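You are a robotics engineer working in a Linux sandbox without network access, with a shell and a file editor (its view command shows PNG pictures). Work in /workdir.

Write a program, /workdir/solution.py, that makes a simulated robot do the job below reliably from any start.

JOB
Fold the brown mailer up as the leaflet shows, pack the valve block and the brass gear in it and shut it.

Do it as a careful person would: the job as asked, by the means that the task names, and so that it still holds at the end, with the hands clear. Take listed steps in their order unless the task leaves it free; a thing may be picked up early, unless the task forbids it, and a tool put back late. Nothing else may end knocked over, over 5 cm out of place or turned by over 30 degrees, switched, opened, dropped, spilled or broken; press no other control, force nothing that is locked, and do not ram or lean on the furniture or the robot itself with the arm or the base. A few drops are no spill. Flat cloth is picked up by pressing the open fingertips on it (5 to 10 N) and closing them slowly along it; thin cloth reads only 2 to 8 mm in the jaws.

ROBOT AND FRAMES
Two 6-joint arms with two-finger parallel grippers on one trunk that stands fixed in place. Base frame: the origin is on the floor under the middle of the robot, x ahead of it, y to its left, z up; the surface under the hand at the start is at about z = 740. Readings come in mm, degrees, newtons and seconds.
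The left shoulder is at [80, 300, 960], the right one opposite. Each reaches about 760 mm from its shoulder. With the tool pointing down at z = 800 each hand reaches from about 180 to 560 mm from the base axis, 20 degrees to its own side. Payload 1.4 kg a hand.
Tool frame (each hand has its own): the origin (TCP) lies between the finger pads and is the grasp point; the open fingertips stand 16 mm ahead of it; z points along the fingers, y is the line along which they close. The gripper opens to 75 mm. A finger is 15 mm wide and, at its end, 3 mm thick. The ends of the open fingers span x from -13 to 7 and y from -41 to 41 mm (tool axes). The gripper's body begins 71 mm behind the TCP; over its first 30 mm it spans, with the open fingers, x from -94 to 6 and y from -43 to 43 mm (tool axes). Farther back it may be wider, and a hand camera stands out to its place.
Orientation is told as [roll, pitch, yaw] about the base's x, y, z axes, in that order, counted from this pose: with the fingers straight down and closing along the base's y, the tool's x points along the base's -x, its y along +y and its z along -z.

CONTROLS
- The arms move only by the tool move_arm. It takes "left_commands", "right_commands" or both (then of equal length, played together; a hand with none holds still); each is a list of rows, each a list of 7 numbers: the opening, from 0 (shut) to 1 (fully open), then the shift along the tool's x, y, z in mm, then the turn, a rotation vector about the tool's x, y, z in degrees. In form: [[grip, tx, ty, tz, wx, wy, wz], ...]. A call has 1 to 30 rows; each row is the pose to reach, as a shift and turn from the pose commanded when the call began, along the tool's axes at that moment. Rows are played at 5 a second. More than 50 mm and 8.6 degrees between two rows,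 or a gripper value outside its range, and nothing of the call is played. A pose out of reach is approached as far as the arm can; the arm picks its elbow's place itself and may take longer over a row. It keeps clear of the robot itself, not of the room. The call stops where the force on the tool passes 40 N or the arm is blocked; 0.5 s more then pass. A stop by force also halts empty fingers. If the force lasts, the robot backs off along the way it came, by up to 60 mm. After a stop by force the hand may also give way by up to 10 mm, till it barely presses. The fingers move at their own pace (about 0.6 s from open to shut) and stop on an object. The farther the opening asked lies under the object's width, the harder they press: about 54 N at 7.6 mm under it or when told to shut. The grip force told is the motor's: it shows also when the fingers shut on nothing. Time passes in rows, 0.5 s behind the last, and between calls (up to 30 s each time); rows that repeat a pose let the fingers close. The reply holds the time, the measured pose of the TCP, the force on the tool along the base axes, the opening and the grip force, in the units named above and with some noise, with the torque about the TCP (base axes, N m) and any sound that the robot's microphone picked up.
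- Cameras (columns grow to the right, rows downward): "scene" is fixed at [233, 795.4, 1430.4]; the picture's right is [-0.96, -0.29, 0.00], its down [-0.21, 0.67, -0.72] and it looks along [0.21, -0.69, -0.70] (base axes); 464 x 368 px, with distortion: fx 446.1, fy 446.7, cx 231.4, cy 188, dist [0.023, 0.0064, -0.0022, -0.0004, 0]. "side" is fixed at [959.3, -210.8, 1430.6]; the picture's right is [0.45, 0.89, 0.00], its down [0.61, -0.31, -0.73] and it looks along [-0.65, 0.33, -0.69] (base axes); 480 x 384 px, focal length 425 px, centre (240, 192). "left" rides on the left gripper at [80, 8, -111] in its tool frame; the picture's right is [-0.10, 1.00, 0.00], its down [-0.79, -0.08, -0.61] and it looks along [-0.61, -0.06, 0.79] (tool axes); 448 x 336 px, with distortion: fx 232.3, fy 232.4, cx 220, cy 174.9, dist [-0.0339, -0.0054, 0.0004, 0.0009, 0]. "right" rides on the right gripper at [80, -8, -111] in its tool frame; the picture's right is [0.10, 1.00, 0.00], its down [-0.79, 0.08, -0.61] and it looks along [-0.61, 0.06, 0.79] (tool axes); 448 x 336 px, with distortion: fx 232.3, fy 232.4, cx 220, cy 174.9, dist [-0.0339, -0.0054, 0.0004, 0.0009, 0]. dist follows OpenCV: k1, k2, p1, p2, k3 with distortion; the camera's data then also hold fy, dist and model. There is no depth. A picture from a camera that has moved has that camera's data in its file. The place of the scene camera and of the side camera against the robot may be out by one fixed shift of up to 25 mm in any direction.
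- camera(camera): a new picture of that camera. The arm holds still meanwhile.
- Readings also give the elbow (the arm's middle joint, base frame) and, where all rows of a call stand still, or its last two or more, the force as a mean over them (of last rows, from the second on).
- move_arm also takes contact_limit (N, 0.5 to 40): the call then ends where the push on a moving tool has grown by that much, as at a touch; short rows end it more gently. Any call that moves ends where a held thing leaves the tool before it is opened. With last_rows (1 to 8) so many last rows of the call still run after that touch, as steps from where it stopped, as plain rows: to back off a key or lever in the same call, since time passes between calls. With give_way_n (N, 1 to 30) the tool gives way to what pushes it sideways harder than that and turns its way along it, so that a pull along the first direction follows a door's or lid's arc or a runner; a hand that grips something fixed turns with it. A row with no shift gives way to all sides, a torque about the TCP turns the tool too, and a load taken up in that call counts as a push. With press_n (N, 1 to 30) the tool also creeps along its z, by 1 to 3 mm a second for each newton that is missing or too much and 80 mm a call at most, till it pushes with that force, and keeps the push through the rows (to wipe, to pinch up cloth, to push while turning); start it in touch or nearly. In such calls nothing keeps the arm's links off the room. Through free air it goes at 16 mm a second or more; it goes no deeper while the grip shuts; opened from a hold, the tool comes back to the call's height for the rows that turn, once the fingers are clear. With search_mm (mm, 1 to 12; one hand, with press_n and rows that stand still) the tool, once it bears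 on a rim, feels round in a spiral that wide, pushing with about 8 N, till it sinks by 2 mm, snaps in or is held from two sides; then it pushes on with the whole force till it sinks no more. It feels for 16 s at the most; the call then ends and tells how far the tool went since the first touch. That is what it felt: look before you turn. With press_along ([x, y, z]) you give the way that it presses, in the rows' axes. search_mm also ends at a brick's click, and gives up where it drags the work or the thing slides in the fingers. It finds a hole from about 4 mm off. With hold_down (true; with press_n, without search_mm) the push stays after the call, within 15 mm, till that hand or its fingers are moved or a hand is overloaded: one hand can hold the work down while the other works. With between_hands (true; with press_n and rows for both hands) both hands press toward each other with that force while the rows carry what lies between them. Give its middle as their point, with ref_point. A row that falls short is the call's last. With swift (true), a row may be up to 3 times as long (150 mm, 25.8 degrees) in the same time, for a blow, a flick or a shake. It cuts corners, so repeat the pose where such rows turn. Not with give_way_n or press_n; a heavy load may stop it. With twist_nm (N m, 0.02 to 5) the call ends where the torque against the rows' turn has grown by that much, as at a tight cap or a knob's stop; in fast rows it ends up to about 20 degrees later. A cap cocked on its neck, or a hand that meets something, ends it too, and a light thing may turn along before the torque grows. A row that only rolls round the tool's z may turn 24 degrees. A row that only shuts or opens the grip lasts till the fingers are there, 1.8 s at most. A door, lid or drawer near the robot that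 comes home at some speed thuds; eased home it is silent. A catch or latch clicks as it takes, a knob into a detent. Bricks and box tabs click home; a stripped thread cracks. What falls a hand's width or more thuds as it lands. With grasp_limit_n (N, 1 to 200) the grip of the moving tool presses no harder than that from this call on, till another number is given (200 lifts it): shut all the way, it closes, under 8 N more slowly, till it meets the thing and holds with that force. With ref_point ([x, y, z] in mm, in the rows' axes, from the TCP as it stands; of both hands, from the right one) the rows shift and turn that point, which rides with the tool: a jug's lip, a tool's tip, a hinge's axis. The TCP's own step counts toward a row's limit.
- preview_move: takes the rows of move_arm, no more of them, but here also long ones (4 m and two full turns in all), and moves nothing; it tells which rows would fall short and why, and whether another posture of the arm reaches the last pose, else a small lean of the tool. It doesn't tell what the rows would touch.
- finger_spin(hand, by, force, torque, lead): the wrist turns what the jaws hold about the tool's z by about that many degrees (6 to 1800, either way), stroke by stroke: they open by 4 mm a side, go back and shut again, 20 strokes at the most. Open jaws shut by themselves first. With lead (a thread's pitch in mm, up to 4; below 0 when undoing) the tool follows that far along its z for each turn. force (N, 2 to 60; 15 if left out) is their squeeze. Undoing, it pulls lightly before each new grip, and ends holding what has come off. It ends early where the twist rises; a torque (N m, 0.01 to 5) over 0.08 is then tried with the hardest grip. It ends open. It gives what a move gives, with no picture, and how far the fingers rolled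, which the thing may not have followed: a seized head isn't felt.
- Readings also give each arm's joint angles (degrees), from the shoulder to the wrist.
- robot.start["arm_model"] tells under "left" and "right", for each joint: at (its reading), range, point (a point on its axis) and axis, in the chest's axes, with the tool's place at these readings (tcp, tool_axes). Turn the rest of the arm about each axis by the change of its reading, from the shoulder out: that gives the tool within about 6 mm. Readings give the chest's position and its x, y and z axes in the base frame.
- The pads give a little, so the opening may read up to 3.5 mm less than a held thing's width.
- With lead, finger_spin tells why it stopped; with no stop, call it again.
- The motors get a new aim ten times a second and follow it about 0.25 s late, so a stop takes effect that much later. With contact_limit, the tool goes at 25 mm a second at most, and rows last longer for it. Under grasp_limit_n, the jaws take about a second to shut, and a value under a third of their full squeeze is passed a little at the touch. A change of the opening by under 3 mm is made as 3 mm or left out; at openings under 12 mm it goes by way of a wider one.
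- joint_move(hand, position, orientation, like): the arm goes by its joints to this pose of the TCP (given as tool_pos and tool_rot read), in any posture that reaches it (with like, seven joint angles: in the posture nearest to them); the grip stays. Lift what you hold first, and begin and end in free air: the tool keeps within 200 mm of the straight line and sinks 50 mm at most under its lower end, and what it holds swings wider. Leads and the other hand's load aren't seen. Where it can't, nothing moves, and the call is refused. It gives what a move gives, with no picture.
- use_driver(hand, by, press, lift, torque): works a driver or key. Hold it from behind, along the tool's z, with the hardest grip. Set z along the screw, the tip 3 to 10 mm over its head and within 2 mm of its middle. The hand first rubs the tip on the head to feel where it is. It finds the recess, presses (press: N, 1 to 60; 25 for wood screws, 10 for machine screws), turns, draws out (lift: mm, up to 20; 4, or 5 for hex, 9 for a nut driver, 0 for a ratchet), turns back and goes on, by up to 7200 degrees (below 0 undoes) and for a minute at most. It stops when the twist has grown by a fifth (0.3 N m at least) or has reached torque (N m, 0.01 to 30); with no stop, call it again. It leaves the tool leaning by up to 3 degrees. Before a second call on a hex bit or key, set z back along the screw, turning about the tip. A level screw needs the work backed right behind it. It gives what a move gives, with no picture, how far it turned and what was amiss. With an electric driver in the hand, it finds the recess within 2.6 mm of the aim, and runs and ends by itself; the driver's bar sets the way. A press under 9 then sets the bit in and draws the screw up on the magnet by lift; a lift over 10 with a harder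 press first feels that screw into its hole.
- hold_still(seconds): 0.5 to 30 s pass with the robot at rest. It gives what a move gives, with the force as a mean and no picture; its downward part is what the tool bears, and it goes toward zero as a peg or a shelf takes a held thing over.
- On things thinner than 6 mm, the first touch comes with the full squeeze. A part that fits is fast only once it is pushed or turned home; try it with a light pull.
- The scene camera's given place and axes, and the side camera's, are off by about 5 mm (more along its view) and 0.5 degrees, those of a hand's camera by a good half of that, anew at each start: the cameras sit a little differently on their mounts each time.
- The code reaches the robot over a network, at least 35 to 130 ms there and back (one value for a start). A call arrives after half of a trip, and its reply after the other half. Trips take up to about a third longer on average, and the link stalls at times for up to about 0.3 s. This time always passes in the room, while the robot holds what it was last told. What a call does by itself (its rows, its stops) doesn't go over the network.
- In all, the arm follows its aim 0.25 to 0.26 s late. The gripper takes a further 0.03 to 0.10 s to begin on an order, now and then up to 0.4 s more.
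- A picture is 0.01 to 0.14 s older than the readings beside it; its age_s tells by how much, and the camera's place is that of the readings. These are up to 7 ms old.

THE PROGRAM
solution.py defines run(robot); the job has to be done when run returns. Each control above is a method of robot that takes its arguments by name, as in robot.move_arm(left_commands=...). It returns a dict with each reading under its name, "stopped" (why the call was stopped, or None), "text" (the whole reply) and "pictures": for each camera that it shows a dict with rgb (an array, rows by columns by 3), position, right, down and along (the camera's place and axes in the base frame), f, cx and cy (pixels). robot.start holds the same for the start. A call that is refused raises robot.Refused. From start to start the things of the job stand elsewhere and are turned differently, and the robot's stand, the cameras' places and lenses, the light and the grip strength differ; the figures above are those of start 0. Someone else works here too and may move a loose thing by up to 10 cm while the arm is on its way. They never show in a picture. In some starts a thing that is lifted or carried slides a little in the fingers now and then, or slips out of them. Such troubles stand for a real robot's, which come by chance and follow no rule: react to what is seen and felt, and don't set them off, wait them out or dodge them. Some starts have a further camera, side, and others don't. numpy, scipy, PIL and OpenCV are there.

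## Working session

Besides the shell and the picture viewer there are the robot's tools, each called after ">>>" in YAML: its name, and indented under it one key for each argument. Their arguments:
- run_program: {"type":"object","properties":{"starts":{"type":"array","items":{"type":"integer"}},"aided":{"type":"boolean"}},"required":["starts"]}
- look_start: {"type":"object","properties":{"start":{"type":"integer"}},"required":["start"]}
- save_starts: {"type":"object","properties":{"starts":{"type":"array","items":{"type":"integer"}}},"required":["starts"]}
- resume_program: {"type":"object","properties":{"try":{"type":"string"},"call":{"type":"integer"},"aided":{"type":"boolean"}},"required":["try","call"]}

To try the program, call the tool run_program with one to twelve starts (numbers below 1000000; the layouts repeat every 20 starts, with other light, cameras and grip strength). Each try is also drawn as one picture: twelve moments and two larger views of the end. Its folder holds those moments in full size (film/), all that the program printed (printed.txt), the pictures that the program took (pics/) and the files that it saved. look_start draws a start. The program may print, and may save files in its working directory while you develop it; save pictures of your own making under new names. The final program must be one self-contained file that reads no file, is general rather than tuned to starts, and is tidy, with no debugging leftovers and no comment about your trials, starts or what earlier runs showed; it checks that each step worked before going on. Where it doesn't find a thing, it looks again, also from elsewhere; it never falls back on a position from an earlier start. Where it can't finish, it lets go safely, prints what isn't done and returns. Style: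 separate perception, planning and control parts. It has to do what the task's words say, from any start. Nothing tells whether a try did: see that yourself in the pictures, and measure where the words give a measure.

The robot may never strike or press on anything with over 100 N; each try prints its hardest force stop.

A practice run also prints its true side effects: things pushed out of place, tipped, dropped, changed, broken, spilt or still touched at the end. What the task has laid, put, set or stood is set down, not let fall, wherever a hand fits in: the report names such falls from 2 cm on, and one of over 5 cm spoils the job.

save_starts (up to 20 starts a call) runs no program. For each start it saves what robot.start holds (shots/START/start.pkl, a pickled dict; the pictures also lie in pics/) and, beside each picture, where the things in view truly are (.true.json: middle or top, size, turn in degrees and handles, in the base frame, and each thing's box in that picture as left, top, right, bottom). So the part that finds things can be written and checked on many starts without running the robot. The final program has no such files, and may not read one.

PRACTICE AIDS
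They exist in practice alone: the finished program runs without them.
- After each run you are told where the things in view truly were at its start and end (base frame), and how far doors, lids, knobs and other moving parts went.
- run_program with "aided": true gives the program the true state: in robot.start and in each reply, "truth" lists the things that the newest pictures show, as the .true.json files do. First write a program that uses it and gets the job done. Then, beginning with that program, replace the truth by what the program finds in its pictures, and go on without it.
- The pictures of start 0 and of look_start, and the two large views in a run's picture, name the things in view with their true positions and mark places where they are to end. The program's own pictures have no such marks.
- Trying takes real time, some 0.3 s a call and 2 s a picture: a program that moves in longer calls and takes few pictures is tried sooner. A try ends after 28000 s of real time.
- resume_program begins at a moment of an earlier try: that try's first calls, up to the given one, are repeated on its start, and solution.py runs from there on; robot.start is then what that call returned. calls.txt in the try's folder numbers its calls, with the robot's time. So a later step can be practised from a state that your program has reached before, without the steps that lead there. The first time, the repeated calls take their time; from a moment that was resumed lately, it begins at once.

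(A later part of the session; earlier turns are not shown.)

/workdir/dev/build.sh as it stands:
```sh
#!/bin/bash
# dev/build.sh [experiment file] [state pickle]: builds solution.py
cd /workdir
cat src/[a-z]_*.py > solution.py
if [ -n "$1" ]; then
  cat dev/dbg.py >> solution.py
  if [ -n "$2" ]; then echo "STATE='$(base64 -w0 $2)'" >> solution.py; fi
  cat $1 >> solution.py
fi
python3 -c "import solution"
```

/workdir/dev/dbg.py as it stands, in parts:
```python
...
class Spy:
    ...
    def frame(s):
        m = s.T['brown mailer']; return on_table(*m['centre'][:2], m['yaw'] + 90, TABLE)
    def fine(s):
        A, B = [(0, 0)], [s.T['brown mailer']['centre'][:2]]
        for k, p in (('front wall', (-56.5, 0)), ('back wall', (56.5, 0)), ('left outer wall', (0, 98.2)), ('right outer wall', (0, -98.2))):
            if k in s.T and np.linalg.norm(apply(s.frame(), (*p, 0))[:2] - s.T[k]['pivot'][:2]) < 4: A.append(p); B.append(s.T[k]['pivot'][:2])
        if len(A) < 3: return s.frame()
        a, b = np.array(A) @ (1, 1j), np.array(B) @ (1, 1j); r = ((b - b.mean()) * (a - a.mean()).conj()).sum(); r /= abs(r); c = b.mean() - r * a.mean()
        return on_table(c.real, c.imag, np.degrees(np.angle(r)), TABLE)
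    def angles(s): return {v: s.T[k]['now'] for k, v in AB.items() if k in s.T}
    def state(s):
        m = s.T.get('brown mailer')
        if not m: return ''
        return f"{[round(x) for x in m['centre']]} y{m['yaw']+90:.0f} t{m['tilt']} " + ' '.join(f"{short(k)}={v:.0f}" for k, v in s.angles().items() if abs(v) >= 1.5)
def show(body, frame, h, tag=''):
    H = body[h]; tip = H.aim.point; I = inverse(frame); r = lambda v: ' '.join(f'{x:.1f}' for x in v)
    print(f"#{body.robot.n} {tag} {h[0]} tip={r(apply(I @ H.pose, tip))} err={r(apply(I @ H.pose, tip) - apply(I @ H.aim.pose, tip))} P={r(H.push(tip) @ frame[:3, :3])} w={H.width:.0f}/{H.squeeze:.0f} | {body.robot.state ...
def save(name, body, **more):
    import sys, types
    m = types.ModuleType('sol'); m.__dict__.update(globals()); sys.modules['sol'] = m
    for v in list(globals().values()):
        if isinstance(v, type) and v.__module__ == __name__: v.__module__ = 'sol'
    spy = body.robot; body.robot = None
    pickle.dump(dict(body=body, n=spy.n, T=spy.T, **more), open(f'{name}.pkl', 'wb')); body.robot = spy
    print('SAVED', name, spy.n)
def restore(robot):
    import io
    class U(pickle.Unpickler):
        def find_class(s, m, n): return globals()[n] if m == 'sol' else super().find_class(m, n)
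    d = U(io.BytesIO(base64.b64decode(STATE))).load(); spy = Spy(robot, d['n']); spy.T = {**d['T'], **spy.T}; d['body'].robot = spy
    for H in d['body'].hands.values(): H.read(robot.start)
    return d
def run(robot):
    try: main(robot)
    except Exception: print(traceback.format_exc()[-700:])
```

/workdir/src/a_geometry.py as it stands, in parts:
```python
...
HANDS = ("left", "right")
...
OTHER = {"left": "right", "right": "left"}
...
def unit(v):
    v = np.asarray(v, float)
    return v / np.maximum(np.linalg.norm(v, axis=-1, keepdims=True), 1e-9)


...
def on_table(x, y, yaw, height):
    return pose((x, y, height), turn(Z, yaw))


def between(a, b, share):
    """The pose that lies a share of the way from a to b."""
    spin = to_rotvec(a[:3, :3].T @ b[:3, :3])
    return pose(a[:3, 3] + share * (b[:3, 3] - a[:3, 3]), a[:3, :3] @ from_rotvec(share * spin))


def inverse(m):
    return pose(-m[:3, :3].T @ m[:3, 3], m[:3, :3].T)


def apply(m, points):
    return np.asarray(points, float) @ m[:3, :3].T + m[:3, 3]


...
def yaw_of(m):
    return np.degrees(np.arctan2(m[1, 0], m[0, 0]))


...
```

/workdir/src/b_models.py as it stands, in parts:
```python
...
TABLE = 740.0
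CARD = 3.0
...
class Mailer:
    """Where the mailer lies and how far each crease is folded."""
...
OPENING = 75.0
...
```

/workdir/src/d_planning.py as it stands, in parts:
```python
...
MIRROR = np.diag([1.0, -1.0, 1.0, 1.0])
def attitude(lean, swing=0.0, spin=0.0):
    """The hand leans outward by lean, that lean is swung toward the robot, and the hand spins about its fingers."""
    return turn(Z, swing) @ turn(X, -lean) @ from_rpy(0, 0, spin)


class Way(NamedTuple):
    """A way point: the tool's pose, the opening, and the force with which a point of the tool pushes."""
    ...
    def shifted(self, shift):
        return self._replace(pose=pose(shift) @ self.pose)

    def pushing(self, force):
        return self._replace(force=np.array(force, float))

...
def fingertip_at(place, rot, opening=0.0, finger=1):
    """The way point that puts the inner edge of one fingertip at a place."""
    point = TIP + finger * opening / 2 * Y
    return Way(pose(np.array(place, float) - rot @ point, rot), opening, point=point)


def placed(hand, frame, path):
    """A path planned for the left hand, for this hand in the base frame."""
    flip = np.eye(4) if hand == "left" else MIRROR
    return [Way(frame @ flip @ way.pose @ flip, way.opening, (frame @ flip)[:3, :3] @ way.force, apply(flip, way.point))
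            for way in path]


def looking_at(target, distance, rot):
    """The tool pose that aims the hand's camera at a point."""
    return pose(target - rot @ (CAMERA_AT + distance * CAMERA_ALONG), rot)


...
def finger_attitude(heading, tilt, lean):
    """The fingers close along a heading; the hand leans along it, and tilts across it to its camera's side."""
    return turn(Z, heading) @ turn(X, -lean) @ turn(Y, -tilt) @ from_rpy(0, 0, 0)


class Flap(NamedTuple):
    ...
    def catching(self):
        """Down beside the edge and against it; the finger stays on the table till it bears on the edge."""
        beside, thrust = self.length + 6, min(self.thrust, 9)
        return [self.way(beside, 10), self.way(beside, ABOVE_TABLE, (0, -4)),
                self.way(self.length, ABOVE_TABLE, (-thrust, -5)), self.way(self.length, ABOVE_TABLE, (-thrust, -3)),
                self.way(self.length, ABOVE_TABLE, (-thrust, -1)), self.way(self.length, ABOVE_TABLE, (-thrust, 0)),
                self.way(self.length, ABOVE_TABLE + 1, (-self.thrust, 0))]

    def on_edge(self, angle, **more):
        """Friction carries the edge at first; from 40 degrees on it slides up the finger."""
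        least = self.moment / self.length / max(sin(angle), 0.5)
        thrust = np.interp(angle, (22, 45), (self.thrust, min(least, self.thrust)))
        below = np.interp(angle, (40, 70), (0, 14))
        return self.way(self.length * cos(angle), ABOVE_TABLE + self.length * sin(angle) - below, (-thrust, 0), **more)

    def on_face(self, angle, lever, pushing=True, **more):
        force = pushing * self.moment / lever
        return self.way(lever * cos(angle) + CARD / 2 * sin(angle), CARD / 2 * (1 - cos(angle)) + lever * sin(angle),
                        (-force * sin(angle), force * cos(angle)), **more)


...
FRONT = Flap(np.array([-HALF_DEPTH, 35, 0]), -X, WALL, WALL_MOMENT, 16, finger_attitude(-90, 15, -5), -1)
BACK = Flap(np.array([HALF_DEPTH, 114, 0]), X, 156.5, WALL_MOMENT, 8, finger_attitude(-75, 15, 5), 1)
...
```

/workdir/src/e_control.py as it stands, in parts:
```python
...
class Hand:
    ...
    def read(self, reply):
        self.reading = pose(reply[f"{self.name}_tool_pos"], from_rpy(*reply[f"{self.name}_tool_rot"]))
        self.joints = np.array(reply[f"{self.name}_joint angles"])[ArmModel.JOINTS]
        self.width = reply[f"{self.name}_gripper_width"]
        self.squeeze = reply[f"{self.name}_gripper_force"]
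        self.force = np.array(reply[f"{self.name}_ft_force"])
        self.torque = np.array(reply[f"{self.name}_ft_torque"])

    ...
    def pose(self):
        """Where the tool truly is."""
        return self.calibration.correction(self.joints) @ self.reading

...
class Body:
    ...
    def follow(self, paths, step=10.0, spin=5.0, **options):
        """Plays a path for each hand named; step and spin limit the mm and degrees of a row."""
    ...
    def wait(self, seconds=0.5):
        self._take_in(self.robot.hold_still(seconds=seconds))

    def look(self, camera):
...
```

```bash
cd /workdir
python3 - <<'E'
p='src/d_planning.py'; s=open(p).read()
s=s.rstrip()+'''


def holding(u, v, tilt=35.0, back=8.0):
    """Shut fingertips on the card; the hand is narrow along u."""
    return fingertip_at((u, v, CARD + 2), finger_attitude(-90, tilt, -back))


HOLDING_SIDE = fingertip_at((0, 162, CARD + 2), finger_attitude(-90, 42, 0), OPENING, 0)
REST = Way(pose((-60, 300, 200), finger_attitude(-45, 10, 0)), OPENING)


def lift_path(flap, angle):
    """From the caught edge up to an angle."""
    return [flap.on_edge(a) for a in np.linspace(0, angle, int(angle // 6) + 1)[1:]]


def back_wall_path(start, end):
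    """The finger pushes the left wing; it slides toward the wall as the lid comes down."""
    def way(angle, pushing=True):
        tilt = np.interp(angle, (40, 70, 140, 172), (15, 47, 47, 35))
        rot = finger_attitude(np.interp(angle, (40, 70), (-75, -90)), tilt, np.interp(angle, (100, 160), (5, 12)))
        opening = np.interp(angle, (90, 130, 165), (OPENING, 30, 12))
        if angle < 85:
            return BACK.on_edge(angle, rot=rot, opening=opening)
        lever, across = np.interp(angle, (90, 130, 160, 170), (135, 120, 72, 60)), np.interp(angle, (130, 160), (0, -38))
        return BACK.on_face(angle, lever, pushing, rot=rot, across=across, opening=opening)

    return [way(a) for a in np.linspace(start, end, int(abs(end - start) // 10) + 2)]


def front_wall_path(start, end):
    def way(angle):
        rot = finger_attitude(-90, np.interp(angle, (40, 80), (15, 40)), -np.interp(angle, (100, 160), (5, 10)))
        more = dict(rot=rot, across=np.interp(angle, (90, 140), (0, 15)), opening=np.interp(angle, (45, 100), (OPENING, 22)))
        return FRONT.on_edge(angle, **more) if angle < 85 else FRONT.on_face(angle, 47, **more)

    return [way(a) for a in np.linspace(start, end, int(abs(end - start) // 10) + 2)]


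'''
open(p,'w').write(s)
E
cat > src/f_job.py <<'E'
# ======================================================================
# The job
# ======================================================================

HOLD_FORCE = 20.0


class Job:
    """The steps of the job; self.mailer is what was last seen of the mailer."""

    def __init__(self, body, mailer):
        self.body, self.mailer = body, mailer
        self.holds = {}

    def place(self, hand, *path):
        return placed(hand, self.mailer.frame, path)

    def move(self, hand, *path, **options):
        """Plays a path planned in the mailer's frame; a hand that holds the mailer pushes against it."""
        paths = {hand: self.place(hand, *path)}
        if OTHER[hand] in self.holds:
            hold = self.holds[OTHER[hand]]
            paths[OTHER[hand]] = [hold.pushing(hold.force - 0.8 * way.force * (1, 1, 0)) for way in paths[hand]]
        self.body.follow(paths, **options)

    def travel(self, hand, *path):
        self.move(hand, *path, step=35, spin=8)

    def here(self, hand):
        """The way point that a hand aims at, in the mailer's frame."""
        return unplaced(hand, self.mailer.frame, self.body[hand].aim).pushing((0, 0, 0))

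    def rest(self, *hands):
        self.body.follow({hand: placed(hand, pose((380, 0, TABLE)), [REST]) for hand in hands}, step=35, spin=8)

    def hold(self, hand, way, force=HOLD_FORCE):
        self.travel(hand, withdrawn(way, 90), withdrawn(way, 12))
        self.move(hand, way, way.pushing(-force * Z))
        self.holds[hand] = self.body[hand].aim

    def let_go(self, hand):
        del self.holds[hand]
        way = self.here(hand)
        self.move(hand, way, way.shifted(8 * Z))
        self.travel(hand, withdrawn(way.shifted(8 * Z), 90))

    def drag(self, goal, grips):
        """Both hands press on the card and slide it to a frame."""
        start = self.mailer.frame
        self.body.follow({hand: self.place(hand, withdrawn(grips[hand], 90), withdrawn(grips[hand], 12)) for hand in HANDS},
                         step=35, spin=8)
        paths = {}
        for hand in HANDS:
            ways = [placed(hand, between(start, goal, share), [grips[hand]])[0] for share in np.linspace(0, 1, 5)]
            push = 1.5 * unit(ways[-1].pose[:3, 3] - ways[0].pose[:3, 3]) - 5 * Z
            paths[hand] = ([ways[0].pushing(-5 * Z)] + [way.pushing(push) for way in ways]
                           + [ways[-1].pushing(push), ways[-1], ways[-1].shifted(10 * Z)])
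        self.body.follow(paths)
        self.mailer = Mailer(goal, self.mailer.angles)
        self.body.follow({hand: self.place(hand, withdrawn(self.here(hand), 90)) for hand in HANDS}, step=35)

    def lift_edge(self, hand, flap, angle):
        """Catches a flap's edge and lifts it; tells whether the finger still has it."""
        self.travel(hand, flap.way(flap.length + 6, 80), flap.way(flap.length + 6, 20))
        self.move(hand, *flap.catching(), *lift_path(flap, angle), step=4)
        way = self.body[hand].aim
        ahead = (apply(self.body[hand].pose, way.point) - apply(way.pose, way.point)) @ unit(way.force)
        return ahead < 2.0 * np.linalg.norm(way.force) + 3
E
python3 - <<'E'
p='/workdir/src/d_planning.py'; s=open(p).read()
s=s.replace('''def looking_at(''','''def unplaced(hand, frame, way):
    """The reverse of placed, for one way point."""
    flip = np.eye(4) if hand == "left" else MIRROR
    return placed(hand, flip @ inverse(frame) @ flip, [way])[0]


def withdrawn(way, distance):
    """A way point drawn back along the fingers."""
    return way.shifted(-distance * way.pose[:3, 2])


def looking_at(''')
open(p,'w').write(s)
p='/workdir/dev/dbg.py'; s=open(p).read()
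s=s.replace('''def run(robot):''','''def truly(job, look=True):
    spy = job.body.robot
    if look: job.body.look('scene'); job.body.wait()
    job.mailer = Mailer(job.G @ spy.fine(), spy.angles()); print(f'#{spy.n}', spy.state())
def sh(job, h, tag=''): show(job.body, job.mailer.frame, h, tag)
def keep(name, job): save(name, job.body, F=job.mailer.frame, G=job.G, holds=job.holds)
def resume(robot):
    d = restore(robot); job = Job(d['body'], Mailer(d['F'], d['body'].robot.angles())); job.G = d.get('G'); job.holds = d.get('holds', {})
    return job
def run(robot):''')
open(p,'w').write(s)
E
cat > dev/x7.py <<'E'
def main(robot):
    job = resume(robot); body = job.body; spy = body.robot; spy.n = 30
    job.G = job.mailer.frame @ inverse(spy.fine())
    job.rest(*HANDS)
    job.drag(on_table(320, 0, 0, TABLE), {h: holding(30, 130, 20, 0) for h in HANDS}); truly(job)
    job.rest('left')
    job.hold('right', holding(-5, 5, 35, 18)); sh(job, 'right', 'hold')
    print(job.lift_edge('left', BACK, 30)); sh(job, 'left', 'lift')
    for w in back_wall_path(35, 105): job.move('left', w); sh(job, 'left')
    for w in back_wall_path(100, 45)[::2]: job.move('left', w.pushing((0, 0, 0)))
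    job.travel('left', job.here('left').shifted((10, 90, 20))); sh(job, 'left', 'off')
    job.let_go('right'); truly(job); job.rest('left')
    job.drag(on_table(380, 0, 0, TABLE), {h: holding(-10, 135, 25, 5) for h in HANDS}); truly(job)
    keep('s5', job)
E
dev/build.sh dev/x7.py runs/018_start17/s1.pkl
```

```text
(no output)
```

>>> resume_program:
  try: "018_start17"
  call: 30
  aided: true

```text
start 17: the program ran to its end; ended at 36 s after 7 calls; force stops 0; side effects: none; picture: runs/026_start17/film.png
truly, at the start (base frame, mm): brown mailer middle [379.0, 4.0, 741.0], turned -98.0 degrees; valve block middle [484.0, 325.0, 748.0], turned -75.0 degrees; brown mailer inside top [383.0, 3.0, 743.0], turned -98.0 degrees; brass gear middle [558.0, -288.0, 748.0], turned 89.0 degrees; brown mailer right inner wall middle [351.0, -194.0, 741.0], turned to 0.0 degrees (shut 90.0, open 0.0); brown mailer left inner wall middle [406.0, 201.0, 741.0], turned to 0.0 degrees (shut 90.0, open 0.0); brown mailer right wall top middle [356.0, -160.0, 741.0], turned to 0.0 degrees (shut 90.0, open 0.0); brown mailer left wall top middle [402.0, 167.0, 741.0], turned to 0.0 degrees (shut 90.0, open 0.0); brown mailer right outer wall middle [360.0, -125.0, 741.0], turned to -0.0 degrees (shut 90.0, open 0.0); brown mailer right front ear middle [276.0, -103.0, 741.0], turned to -0.0 degrees (shut 90.0, open 0.0); brown mailer left front ear middle [310.0, 135.0, 741.0], turned to -0.0 degrees (shut 90.0, open 0.0)
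truly, at the end (base frame, mm): brown mailer middle [341.0, 3.0, 742.0], turned -92.0 degrees; valve block middle [484.0, 325.0, 748.0], turned -75.0 degrees; brown mailer inside top [345.0, 2.0, 743.0], turned -92.0 degrees; brass gear middle [558.0, -288.0, 748.0], turned 89.0 degrees; brown mailer left wall top middle [348.0, 167.0, 742.0], turned to 0.1 degrees (shut 90.0, open 0.0); brown mailer right wall top middle [335.0, -162.0, 742.0], turned to 0.1 degrees (shut 90.0, open 0.0); brown mailer right inner wall middle [333.0, -196.0, 742.0], turned to -0.0 degrees (shut 90.0, open 0.0); brown mailer left outer wall middle [346.0, 132.0, 742.0], turned to 0.0 degrees (shut 90.0, open 0.0); brown mailer left inner wall middle [349.0, 202.0, 742.0], turned to -0.0 degrees (shut 90.0, open 0.0); brown mailer right outer wall middle [336.0, -127.0, 742.0], turned to 0.0 degrees (shut 90.0, open 0.0); brown mailer right back ear middle [423.0, -121.0, 742.0], turned to 0.0 degrees (shut 90.0, open 0.0); brown mailer left back ear middle [433.0, 119.0, 742.0], turned to 0.0 degrees (shut 90.0, open 0.0); brown mailer left front ear middle [259.0, 126.0, 742.0], turned to 0.0 degrees (shut 90.0, open 0.0); brown mailer right front ear middle [250.0, -114.0, 742.0], turned to 0.0 degrees (shut 90.0, open 0.0); brown mailer right lid wing middle [512.0, -115.0, 742.0], turned to 0.0 degrees (shut 90.0, open 0.0); brown mailer left lid wing middle [520.0, 106.0, 742.0], turned to 0.0 degrees (shut 90.0, open 0.0)
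truly, parts that move: brown mailer right inner wall turns from 90 (shut) to 0 (open) degrees: 0 at the start, 0 to 0 on the way, -0 at the end; brown mailer left inner wall turns from 90 (shut) to 0 (open) degrees: 0 at the start, 0 to 0 on the way, -0 at the end; brown mailer right wall top turns from 90 (shut) to 0 (open) degrees: 0 at the start, 0 to 0.1 on the way, 0.1 at the end; brown mailer left wall top turns from 90 (shut) to 0 (open) degrees: 0 at the start, 0 to 0.1 on the way, 0.1 at the end; brown mailer right outer wall turns from 90 (shut) to 0 (open) degrees: -0 at the start, -0 to -0 on the way, 0 at the end; brown mailer right front ear turns from 90 (shut) to 0 (open) degrees: -0 at the start, -0 to -0 on the way, 0 at the end; brown mailer left front ear turns from 90 (shut) to 0 (open) degrees: -0 at the start, -0 to -0 on the way, 0 at the end; brown mailer left outer wall turns from 90 (shut) to 0 (open) degrees: -0 at the start, -0 to -0 on the way, 0 at the end
#36 [341, 3, 742] y-2 t0 
.py", line 862, in main
    job.rest('left')
    ~~~~~~~~^^^^^^^^
  File "solution.py", line 753, in rest
    self.body.follow({hand: placed(hand, pose((380, 0, TABLE)), [REST]) for hand in hands}, step=35, spin=8)
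    ~~~~~~~~~~~~~~~~^^^^^^^^^^^^^^^^^^^^^^^^^^^^^^^^^^^^^^^^^^^^^^^^^^^^^^^^^^^^^^^^^^^^^^^^^^^^^^^^^^^^^^^^
  File "solution.py", line 689, in follow
    self._send(self.robot.move_arm, paths, **arguments, **options)
    ~~~~~~~~~~^^^^^^^^^^^^^^^^^^^^^^^^^^^^^^^^^^^^^^^^^^^^^^^^^^^^
  File "solution.py", line 675, in _send
    raise Trouble(f"a move did not get through ({reason})")
<run_path>.Trouble: a move did not get through (row 1 steps farther than a row can; nothing moved)
```

```bash
cd /workdir && python3 - <<'E'
p='src/f_job.py'; s=open(p).read()
s=s.replace('step=35, spin=8','step=35, spin=6')
open(p,'w').write(s)
E
cat > dev/x7.py <<'E'
def main(robot):
    job = resume(robot); body = job.body; spy = body.robot; spy.n = 30
    job.G = job.mailer.frame @ inverse(spy.fine())
    job.rest(*HANDS)
    f0 = body.follow
    def f1(paths, **kw):
        for k in range(len(paths['left'])):
            f0({h: [p[k]] for h, p in paths.items()}, **kw)
            if len(paths['left']) > 5 and k in (0, 1, 3, 5): [sh(job, h) for h in HANDS]
    body.follow = f1
    job.drag(on_table(320, 0, 0, TABLE), {h: holding(30, 130, 35, 0) for h in HANDS}); del body.follow; truly(job)
    job.rest('left')
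    job.hold('right', holding(-5, 5, 35, 18)); sh(job, 'right', 'hold')
    print(job.lift_edge('left', BACK, 30)); sh(job, 'left', 'lift')
    for w in back_wall_path(35, 105): job.move('left', w); sh(job, 'left')
    for w in back_wall_path(100, 45)[::2]: job.move('left', w.pushing((0, 0, 0)))
    job.travel('left', job.here('left').shifted((10, 90, 20))); sh(job, 'left', 'off')
    job.let_go('right'); truly(job); job.rest('left')
    job.drag(on_table(380, 0, 0, TABLE), {h: holding(-10, 135, 35, 5) for h in HANDS}); truly(job)
    keep('s5', job)
E
dev/build.sh dev/x7.py runs/018_start17/s1.pkl
```

```text
(no output)
```

>>> resume_program:
  try: "018_start17"
  call: 30
  aided: true

```text
start 17: the program ran to its end; ended at 94 s after 45 calls; force stops 0; side effects: none; picture: runs/027_start17/film.png
truly, at the start (base frame, mm): brown mailer middle [379.0, 4.0, 741.0], turned -98.0 degrees; valve block middle [484.0, 325.0, 748.0], turned -75.0 degrees; brown mailer inside top [383.0, 3.0, 743.0], turned -98.0 degrees; brass gear middle [558.0, -288.0, 748.0], turned 89.0 degrees; brown mailer right inner wall middle [351.0, -194.0, 741.0], turned to 0.0 degrees (shut 90.0, open 0.0); brown mailer left inner wall middle [406.0, 201.0, 741.0], turned to 0.0 degrees (shut 90.0, open 0.0); brown mailer right wall top middle [356.0, -160.0, 741.0], turned to 0.0 degrees (shut 90.0, open 0.0); brown mailer left wall top middle [402.0, 167.0, 741.0], turned to 0.0 degrees (shut 90.0, open 0.0); brown mailer right outer wall middle [360.0, -125.0, 741.0], turned to -0.0 degrees (shut 90.0, open 0.0); brown mailer right front ear middle [276.0, -103.0, 741.0], turned to -0.0 degrees (shut 90.0, open 0.0); brown mailer left front ear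 middle [310.0, 135.0, 741.0], turned to -0.0 degrees (shut 90.0, open 0.0)
truly, at the end (base frame, mm): brown mailer middle [351.0, 2.0, 742.0], turned -93.0 degrees; valve block middle [484.0, 325.0, 748.0], turned -75.0 degrees; brown mailer inside top [355.0, 2.0, 743.0], turned -93.0 degrees; brass gear middle [558.0, -288.0, 748.0], turned 89.0 degrees; brown mailer left inner wall middle [361.0, 201.0, 742.0], turned to -0.0 degrees (shut 90.0, open 0.0); brown mailer right inner wall middle [341.0, -197.0, 742.0], turned to -0.0 degrees (shut 90.0, open 0.0); brown mailer left wall top middle [359.0, 167.0, 742.0], turned to 0.5 degrees (shut 90.0, open 0.0); brown mailer right wall top middle [343.0, -162.0, 742.0], turned to 0.4 degrees (shut 90.0, open 0.0); brown mailer left outer wall middle [357.0, 132.0, 742.0], turned to -0.0 degrees (shut 90.0, open 0.0); brown mailer right outer wall middle [344.0, -128.0, 742.0], turned to -0.0 degrees (shut 90.0, open 0.0); brown mailer right back ear middle [431.0, -122.0, 742.0], turned to 0.0 degrees (shut 90.0, open 0.0); brown mailer left back ear middle [443.0, 118.0, 742.0], turned to 0.0 degrees (shut 90.0, open 0.0); brown mailer left front ear middle [270.0, 126.0, 742.0], turned to 0.0 degrees (shut 90.0, open 0.0); brown mailer right front ear middle [258.0, -113.0, 742.0], turned to 0.0 degrees (shut 90.0, open 0.0); brown mailer right lid wing middle [520.0, -117.0, 742.0], turned to 0.0 degrees (shut 90.0, open 0.0); brown mailer left lid wing middle [531.0, 104.0, 742.0], turned to 0.0 degrees (shut 90.0, open 0.0)
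truly, parts that move: brown mailer right inner wall turns from 90 (shut) to 0 (open) degrees: 0 at the start, 0 to 0 on the way, -0 at the end; brown mailer left inner wall turns from 90 (shut) to 0 (open) degrees: 0 at the start, 0 to 0 on the way, -0 at the end; brown mailer right wall top turns from 90 (shut) to 0 (open) degrees: 0 at the start, 0 to 0.4 on the way, 0.4 at the end; brown mailer left wall top turns from 90 (shut) to 0 (open) degrees: 0 at the start, 0 to 0.5 on the way, 0.5 at the end; brown mailer right outer wall turns from 90 (shut) to 0 (open) degrees: -0 at the start, -0 to -0 on the way, -0 at the end; brown mailer right front ear turns from 90 (shut) to 0 (open) degrees: -0 at the start, -0 to -0 on the way, 0 at the end; brown mailer left front ear turns from 90 (shut) to 0 (open) degrees: -0 at the start, -0 to -0 on the way, 0 at the end; brown mailer left outer wall turns from 90 (shut) to 0 (open) degrees: -0 at the start, -0 to -0 on the way, -0 at the end
#34  l tip=23.3 133.3 4.0 err=-6.7 3.3 -1.0 P=1.0 -4.3 -11.8 w=0/39 | [379, 4, 742] y-8 t0 
#34  r tip=24.0 -136.6 2.6 err=-6.0 -6.6 -2.4 P=3.3 4.5 -13.8 w=0/39 | [379, 4, 742] y-8 t0 
#35  l tip=22.8 133.2 3.6 err=-7.2 3.2 -1.4 P=-0.4 -3.7 -12.3 w=0/39 | [379, 4, 742] y-8 t0 
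#35  r tip=23.4 -136.6 2.1 err=-6.6 -6.6 -2.9 P=1.2 6.1 -17.0 w=0/39 | [379, 4, 742] y-8 t0 
#37  l tip=4.9 131.5 4.1 err=11.1 5.4 -0.9 P=-4.8 -3.8 -7.1 w=0/39 | [370, 4, 742] y-6 t0 
#37  r tip=16.2 -137.0 3.1 err=4.5 -3.7 -1.9 P=-5.8 3.5 -6.6 w=0/40 | [370, 4, 742] y-6 t0 
#39  l tip=-33.5 126.1 4.5 err=9.1 4.5 -0.5 P=-5.0 -2.6 -6.6 w=0/39 | [346, 4, 741] y-3 t0 
#39  r tip=-0.5 -138.0 3.4 err=6.3 -2.0 -1.6 P=-5.4 2.4 -6.6 w=0/39 | [346, 4, 741] y-3 t0 
#45 [343, 3, 742] y-3 t0 
#48 hold r tip=-9.4 -13.4 -3.8 err=-4.4 -8.4 -8.8 P=2.6 4.5 -25.5 w=0/38 | [345, 4, 741] y-3 t0 
False
#51 lift l tip=149.9 119.6 72.9 err=-42.1 5.6 -7.3 P=-6.2 1.5 0.0 w=75/0 | [345, 4, 741] y-3 t0 
#52  l tip=147.2 118.6 85.4 err=-37.5 4.6 -6.3 P=-5.3 1.6 0.4 w=75/0 | [345, 4, 741] y-3 t0 
#53  l tip=149.0 117.5 103.3 err=-20.6 3.5 -5.2 P=-4.7 1.6 1.0 w=75/0 | [345, 4, 741] y-3 t0 
#54  l tip=135.9 117.4 114.2 err=-15.9 3.4 -6.2 P=-4.8 0.5 0.4 w=75/0 | [345, 4, 741] y-3 t0 
#55  l tip=118.2 116.3 123.3 err=-13.6 2.3 -6.0 P=-3.2 0.8 -0.7 w=75/0 | [345, 4, 741] y-3 t0 
#56  l tip=99.2 115.6 130.3 err=-10.8 1.6 -4.7 P=-3.9 -0.8 0.2 w=75/0 | [345, 4, 741] y-3 t0 
#57  l tip=75.4 114.1 138.4 err=-11.7 0.1 -3.1 P=-3.3 -0.2 0.5 w=75/0 | [345, 4, 741] y-3 t0 
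#58  l tip=52.0 114.8 133.2 err=-11.9 0.8 -3.1 P=-4.2 -1.0 1.2 w=75/0 | [345, 4, 741] y-3 t0 
#59  l tip=31.3 115.0 130.1 err=-12.2 1.0 -3.4 P=-3.7 -0.7 0.4 w=68/0 | [345, 4, 741] y-3 t0 
#60  l tip=11.3 114.3 123.3 err=-13.1 0.3 -3.6 P=-3.0 -0.9 1.3 w=59/0 | [345, 4, 741] y-3 t0 
#65 off l tip=175.8 205.8 128.9 err=-1.4 1.8 -1.5 P=-2.8 0.3 1.8 w=75/0 | [345, 4, 741] y-3 t0 
#69 [346, 5, 742] y-3 t0 
#75 [351, 2, 742] y-3 t0 
SAVED s5 75
```

```bash
cd /workdir && cat > dev/x8.py <<'E'
def main(robot):
    job = resume(robot); body = job.body; spy = body.robot; spy.n = 30
    job.G = job.mailer.frame @ inverse(spy.fine())
    job.rest(*HANDS); body.look('scene')
    for k, (tag, rot, op) in enumerate((('open up', finger_attitude(-90, 0, 0), 40), ('shut up', finger_attitude(-90, 0, 0), 0), ('open tilt', finger_attitude(-90, 20, 0), 40), ('open plate', finger_attitude(-90, -12, 0), 40),
                     ('lean15', attitude(15), 0), ('lean40', attitude(40), 0))):
        a = spy.fine(); job.mailer = Mailer(job.G @ a); dx = -30 if a[0, 3] > 345 else 30
        job.drag(pose((dx, 0, 0)) @ job.mailer.frame, {h: fingertip_at((10, 130, 3.5 + (tag == 'lean40')), rot, op, 0) for h in HANDS})
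        b = spy.fine(); print(tag, dx, (b - a)[:2, 3], round(yaw_of(b) - yaw_of(a), 1))
    job.mailer = Mailer(job.G @ spy.fine()); job.rest('left')
    job.hold('right', holding(-5, 5, 35, 18)); flap = BACK
    job.mailer = Mailer(job.G @ spy.fine())
    job.travel('left', flap.way(flap.length + 6, 80), flap.way(flap.length + 6, 20))
    for w in flap.catching() + lift_path(flap, 18): job.move('left', w, step=4); sh(job, 'left')
E
dev/build.sh dev/x8.py runs/018_start17/s1.pkl
```

```text
(no output)
```

>>> resume_program:
  try: "018_start17"
  call: 30
  aided: true

```text
start 17: the program ran to its end; ended at 48 s after 12 calls; force stops 0; side effects: none; picture: runs/028_start17/film.png
truly, at the start (base frame, mm): brown mailer middle [379.0, 4.0, 741.0], turned -98.0 degrees; valve block middle [484.0, 325.0, 748.0], turned -75.0 degrees; brown mailer inside top [383.0, 3.0, 743.0], turned -98.0 degrees; brass gear middle [558.0, -288.0, 748.0], turned 89.0 degrees; brown mailer right inner wall middle [351.0, -194.0, 741.0], turned to 0.0 degrees (shut 90.0, open 0.0); brown mailer left inner wall middle [406.0, 201.0, 741.0], turned to 0.0 degrees (shut 90.0, open 0.0); brown mailer right wall top middle [356.0, -160.0, 741.0], turned to 0.0 degrees (shut 90.0, open 0.0); brown mailer left wall top middle [402.0, 167.0, 741.0], turned to 0.0 degrees (shut 90.0, open 0.0); brown mailer right outer wall middle [360.0, -125.0, 741.0], turned to -0.0 degrees (shut 90.0, open 0.0); brown mailer right front ear middle [276.0, -103.0, 741.0], turned to -0.0 degrees (shut 90.0, open 0.0); brown mailer left front ear middle [310.0, 135.0, 741.0], turned to -0.0 degrees (shut 90.0, open 0.0)
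truly, at the end (base frame, mm): brown mailer middle [354.0, 5.0, 742.0], turned -99.0 degrees; valve block middle [484.0, 325.0, 748.0], turned -75.0 degrees; brown mailer inside top [358.0, 5.0, 743.0], turned -99.0 degrees; brass gear middle [558.0, -288.0, 748.0], turned 89.0 degrees; brown mailer left outer wall middle [374.0, 134.0, 741.0], turned to -0.0 degrees (shut 90.0, open 0.0); brown mailer right outer wall middle [335.0, -123.0, 742.0], turned to 0.0 degrees (shut 90.0, open 0.0); brown mailer left wall top middle [379.0, 168.0, 742.0], turned to 0.2 degrees (shut 90.0, open 0.0); brown mailer right wall top middle [330.0, -158.0, 742.0], turned to 0.2 degrees (shut 90.0, open 0.0); brown mailer left back ear middle [458.0, 111.0, 742.0], turned to 0.0 degrees (shut 90.0, open 0.0); brown mailer right back ear middle [422.0, -126.0, 742.0], turned to 0.0 degrees (shut 90.0, open 0.0); brown mailer left inner wall middle [385.0, 202.0, 742.0], turned to -0.0 degrees (shut 90.0, open 0.0); brown mailer right inner wall middle [324.0, -192.0, 742.0], turned to -0.0 degrees (shut 90.0, open 0.0); brown mailer right front ear middle [251.0, -100.0, 742.0], turned to 0.0 degrees (shut 90.0, open 0.0); brown mailer left front ear middle [287.0, 137.0, 742.0], turned to 0.0 degrees (shut 90.0, open 0.0); brown mailer back wall middle [442.0, -8.0, 742.0], turned to -0.0 degrees (shut 90.0, open 0.0); brown mailer front wall middle [268.0, 19.0, 742.0], turned to 0.0 degrees (shut 90.0, open 0.0)
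truly, parts that move: brown mailer right inner wall turns from 90 (shut) to 0 (open) degrees: 0 at the start, 0 to 0 on the way, -0 at the end; brown mailer left inner wall turns from 90 (shut) to 0 (open) degrees: 0 at the start, 0 to 0 on the way, -0 at the end; brown mailer right wall top turns from 90 (shut) to 0 (open) degrees: 0 at the start, 0 to 0.2 on the way, 0.2 at the end; brown mailer left wall top turns from 90 (shut) to 0 (open) degrees: 0 at the start, 0 to 0.2 on the way, 0.2 at the end; brown mailer right outer wall turns from 90 (shut) to 0 (open) degrees: -0 at the start, -0 to -0 on the way, 0 at the end; brown mailer right front ear turns from 90 (shut) to 0 (open) degrees: -0 at the start, -0 to -0 on the way, 0 at the end; brown mailer left front ear turns from 90 (shut) to 0 (open) degrees: -0 at the start, -0 to -0 on the way, 0 at the end; brown mailer left outer wall turns from 90 (shut) to 0 (open) degrees: -0 at the start, -0 to -0 on the way, -0 at the end
open up -30 [-17.8   0.4] -0.2
shut up -30 [-16.6   0. ] -0.4
open tilt 30 [9.9 0.9] 0.1
#42 EXTRA {'left hand out of reach, approached as far as the arm can': 'row 5 (row 5: the arm would meet the other arm; short by 10.0 mm and 5.0 degrees)', 'right hand out of reach, approached as far as the arm None
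rips[hand], 12)) for hand in HANDS},
    ~~~~~~~~~~~~~~~~^^^^^^^^^^^^^^^^^^^^^^^^^^^^^^^^^^^^^^^^^^^^^^^^^^^^^^^^^^^^^^^^^^^^^^^^^^^^^^^^^^^^^^^^^^^^^^^^^^^^
                     step=35, spin=6)
                     ^^^^^^^^^^^^^^^^
  File "solution.py", line 689, in follow
    self._send(self.robot.move_arm, paths, **arguments, **options)
    ~~~~~~~~~~^^^^^^^^^^^^^^^^^^^^^^^^^^^^^^^^^^^^^^^^^^^^^^^^^^^^
  File "solution.py", line 675, in _send
    raise Trouble(f"a move did not get through ({reason})")
<run_path>.Trouble: a move did not get through (left hand out of reach, approached as far as the arm can: row 5 (row 5: the arm would meet the other arm; short by 10.0 mm and 5.0 degrees))
```

```bash
cd /workdir && wc -l src/*.py dev/*.py && cat dev/build.sh
```

```text
  109 src/a_geometry.py
  168 src/b_models.py
  153 src/c_perception.py
  149 src/d_planning.py
  140 src/e_control.py
   68 src/f_job.py
   42 dev/an1.py
   18 dev/an2.py
   24 dev/an3.py
    8 dev/an4.py
  107 dev/base.py
   34 dev/chk.py
   14 dev/d1.py
   17 dev/d2.py
   68 dev/dbg.py
   11 dev/e1.py
   13 dev/e2.py
   16 dev/e3.py
   25 dev/e4.py
   20 dev/e5.py
   10 dev/e6.py
   31 dev/e7.py
   71 dev/fit0.py
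   19 dev/geo.py
   14 dev/mont.py
   10 dev/sum.py
   45 dev/x1.py
   35 dev/x2.py
   22 dev/x3.py
   16 dev/x4.py
   21 dev/x5.py
   31 dev/x6.py
   20 dev/x7.py
   14 dev/x8.py
 1563 total
#!/bin/bash
# dev/build.sh [experiment file] [state pickle]: builds solution.py
cd /workdir
cat src/[a-z]_*.py > solution.py
if [ -n "$1" ]; then
  cat dev/dbg.py >> solution.py
  if [ -n "$2" ]; then echo "STATE='$(base64 -w0 $2)'" >> solution.py; fi
  cat $1 >> solution.py
fi
python3 -c "import solution"
```

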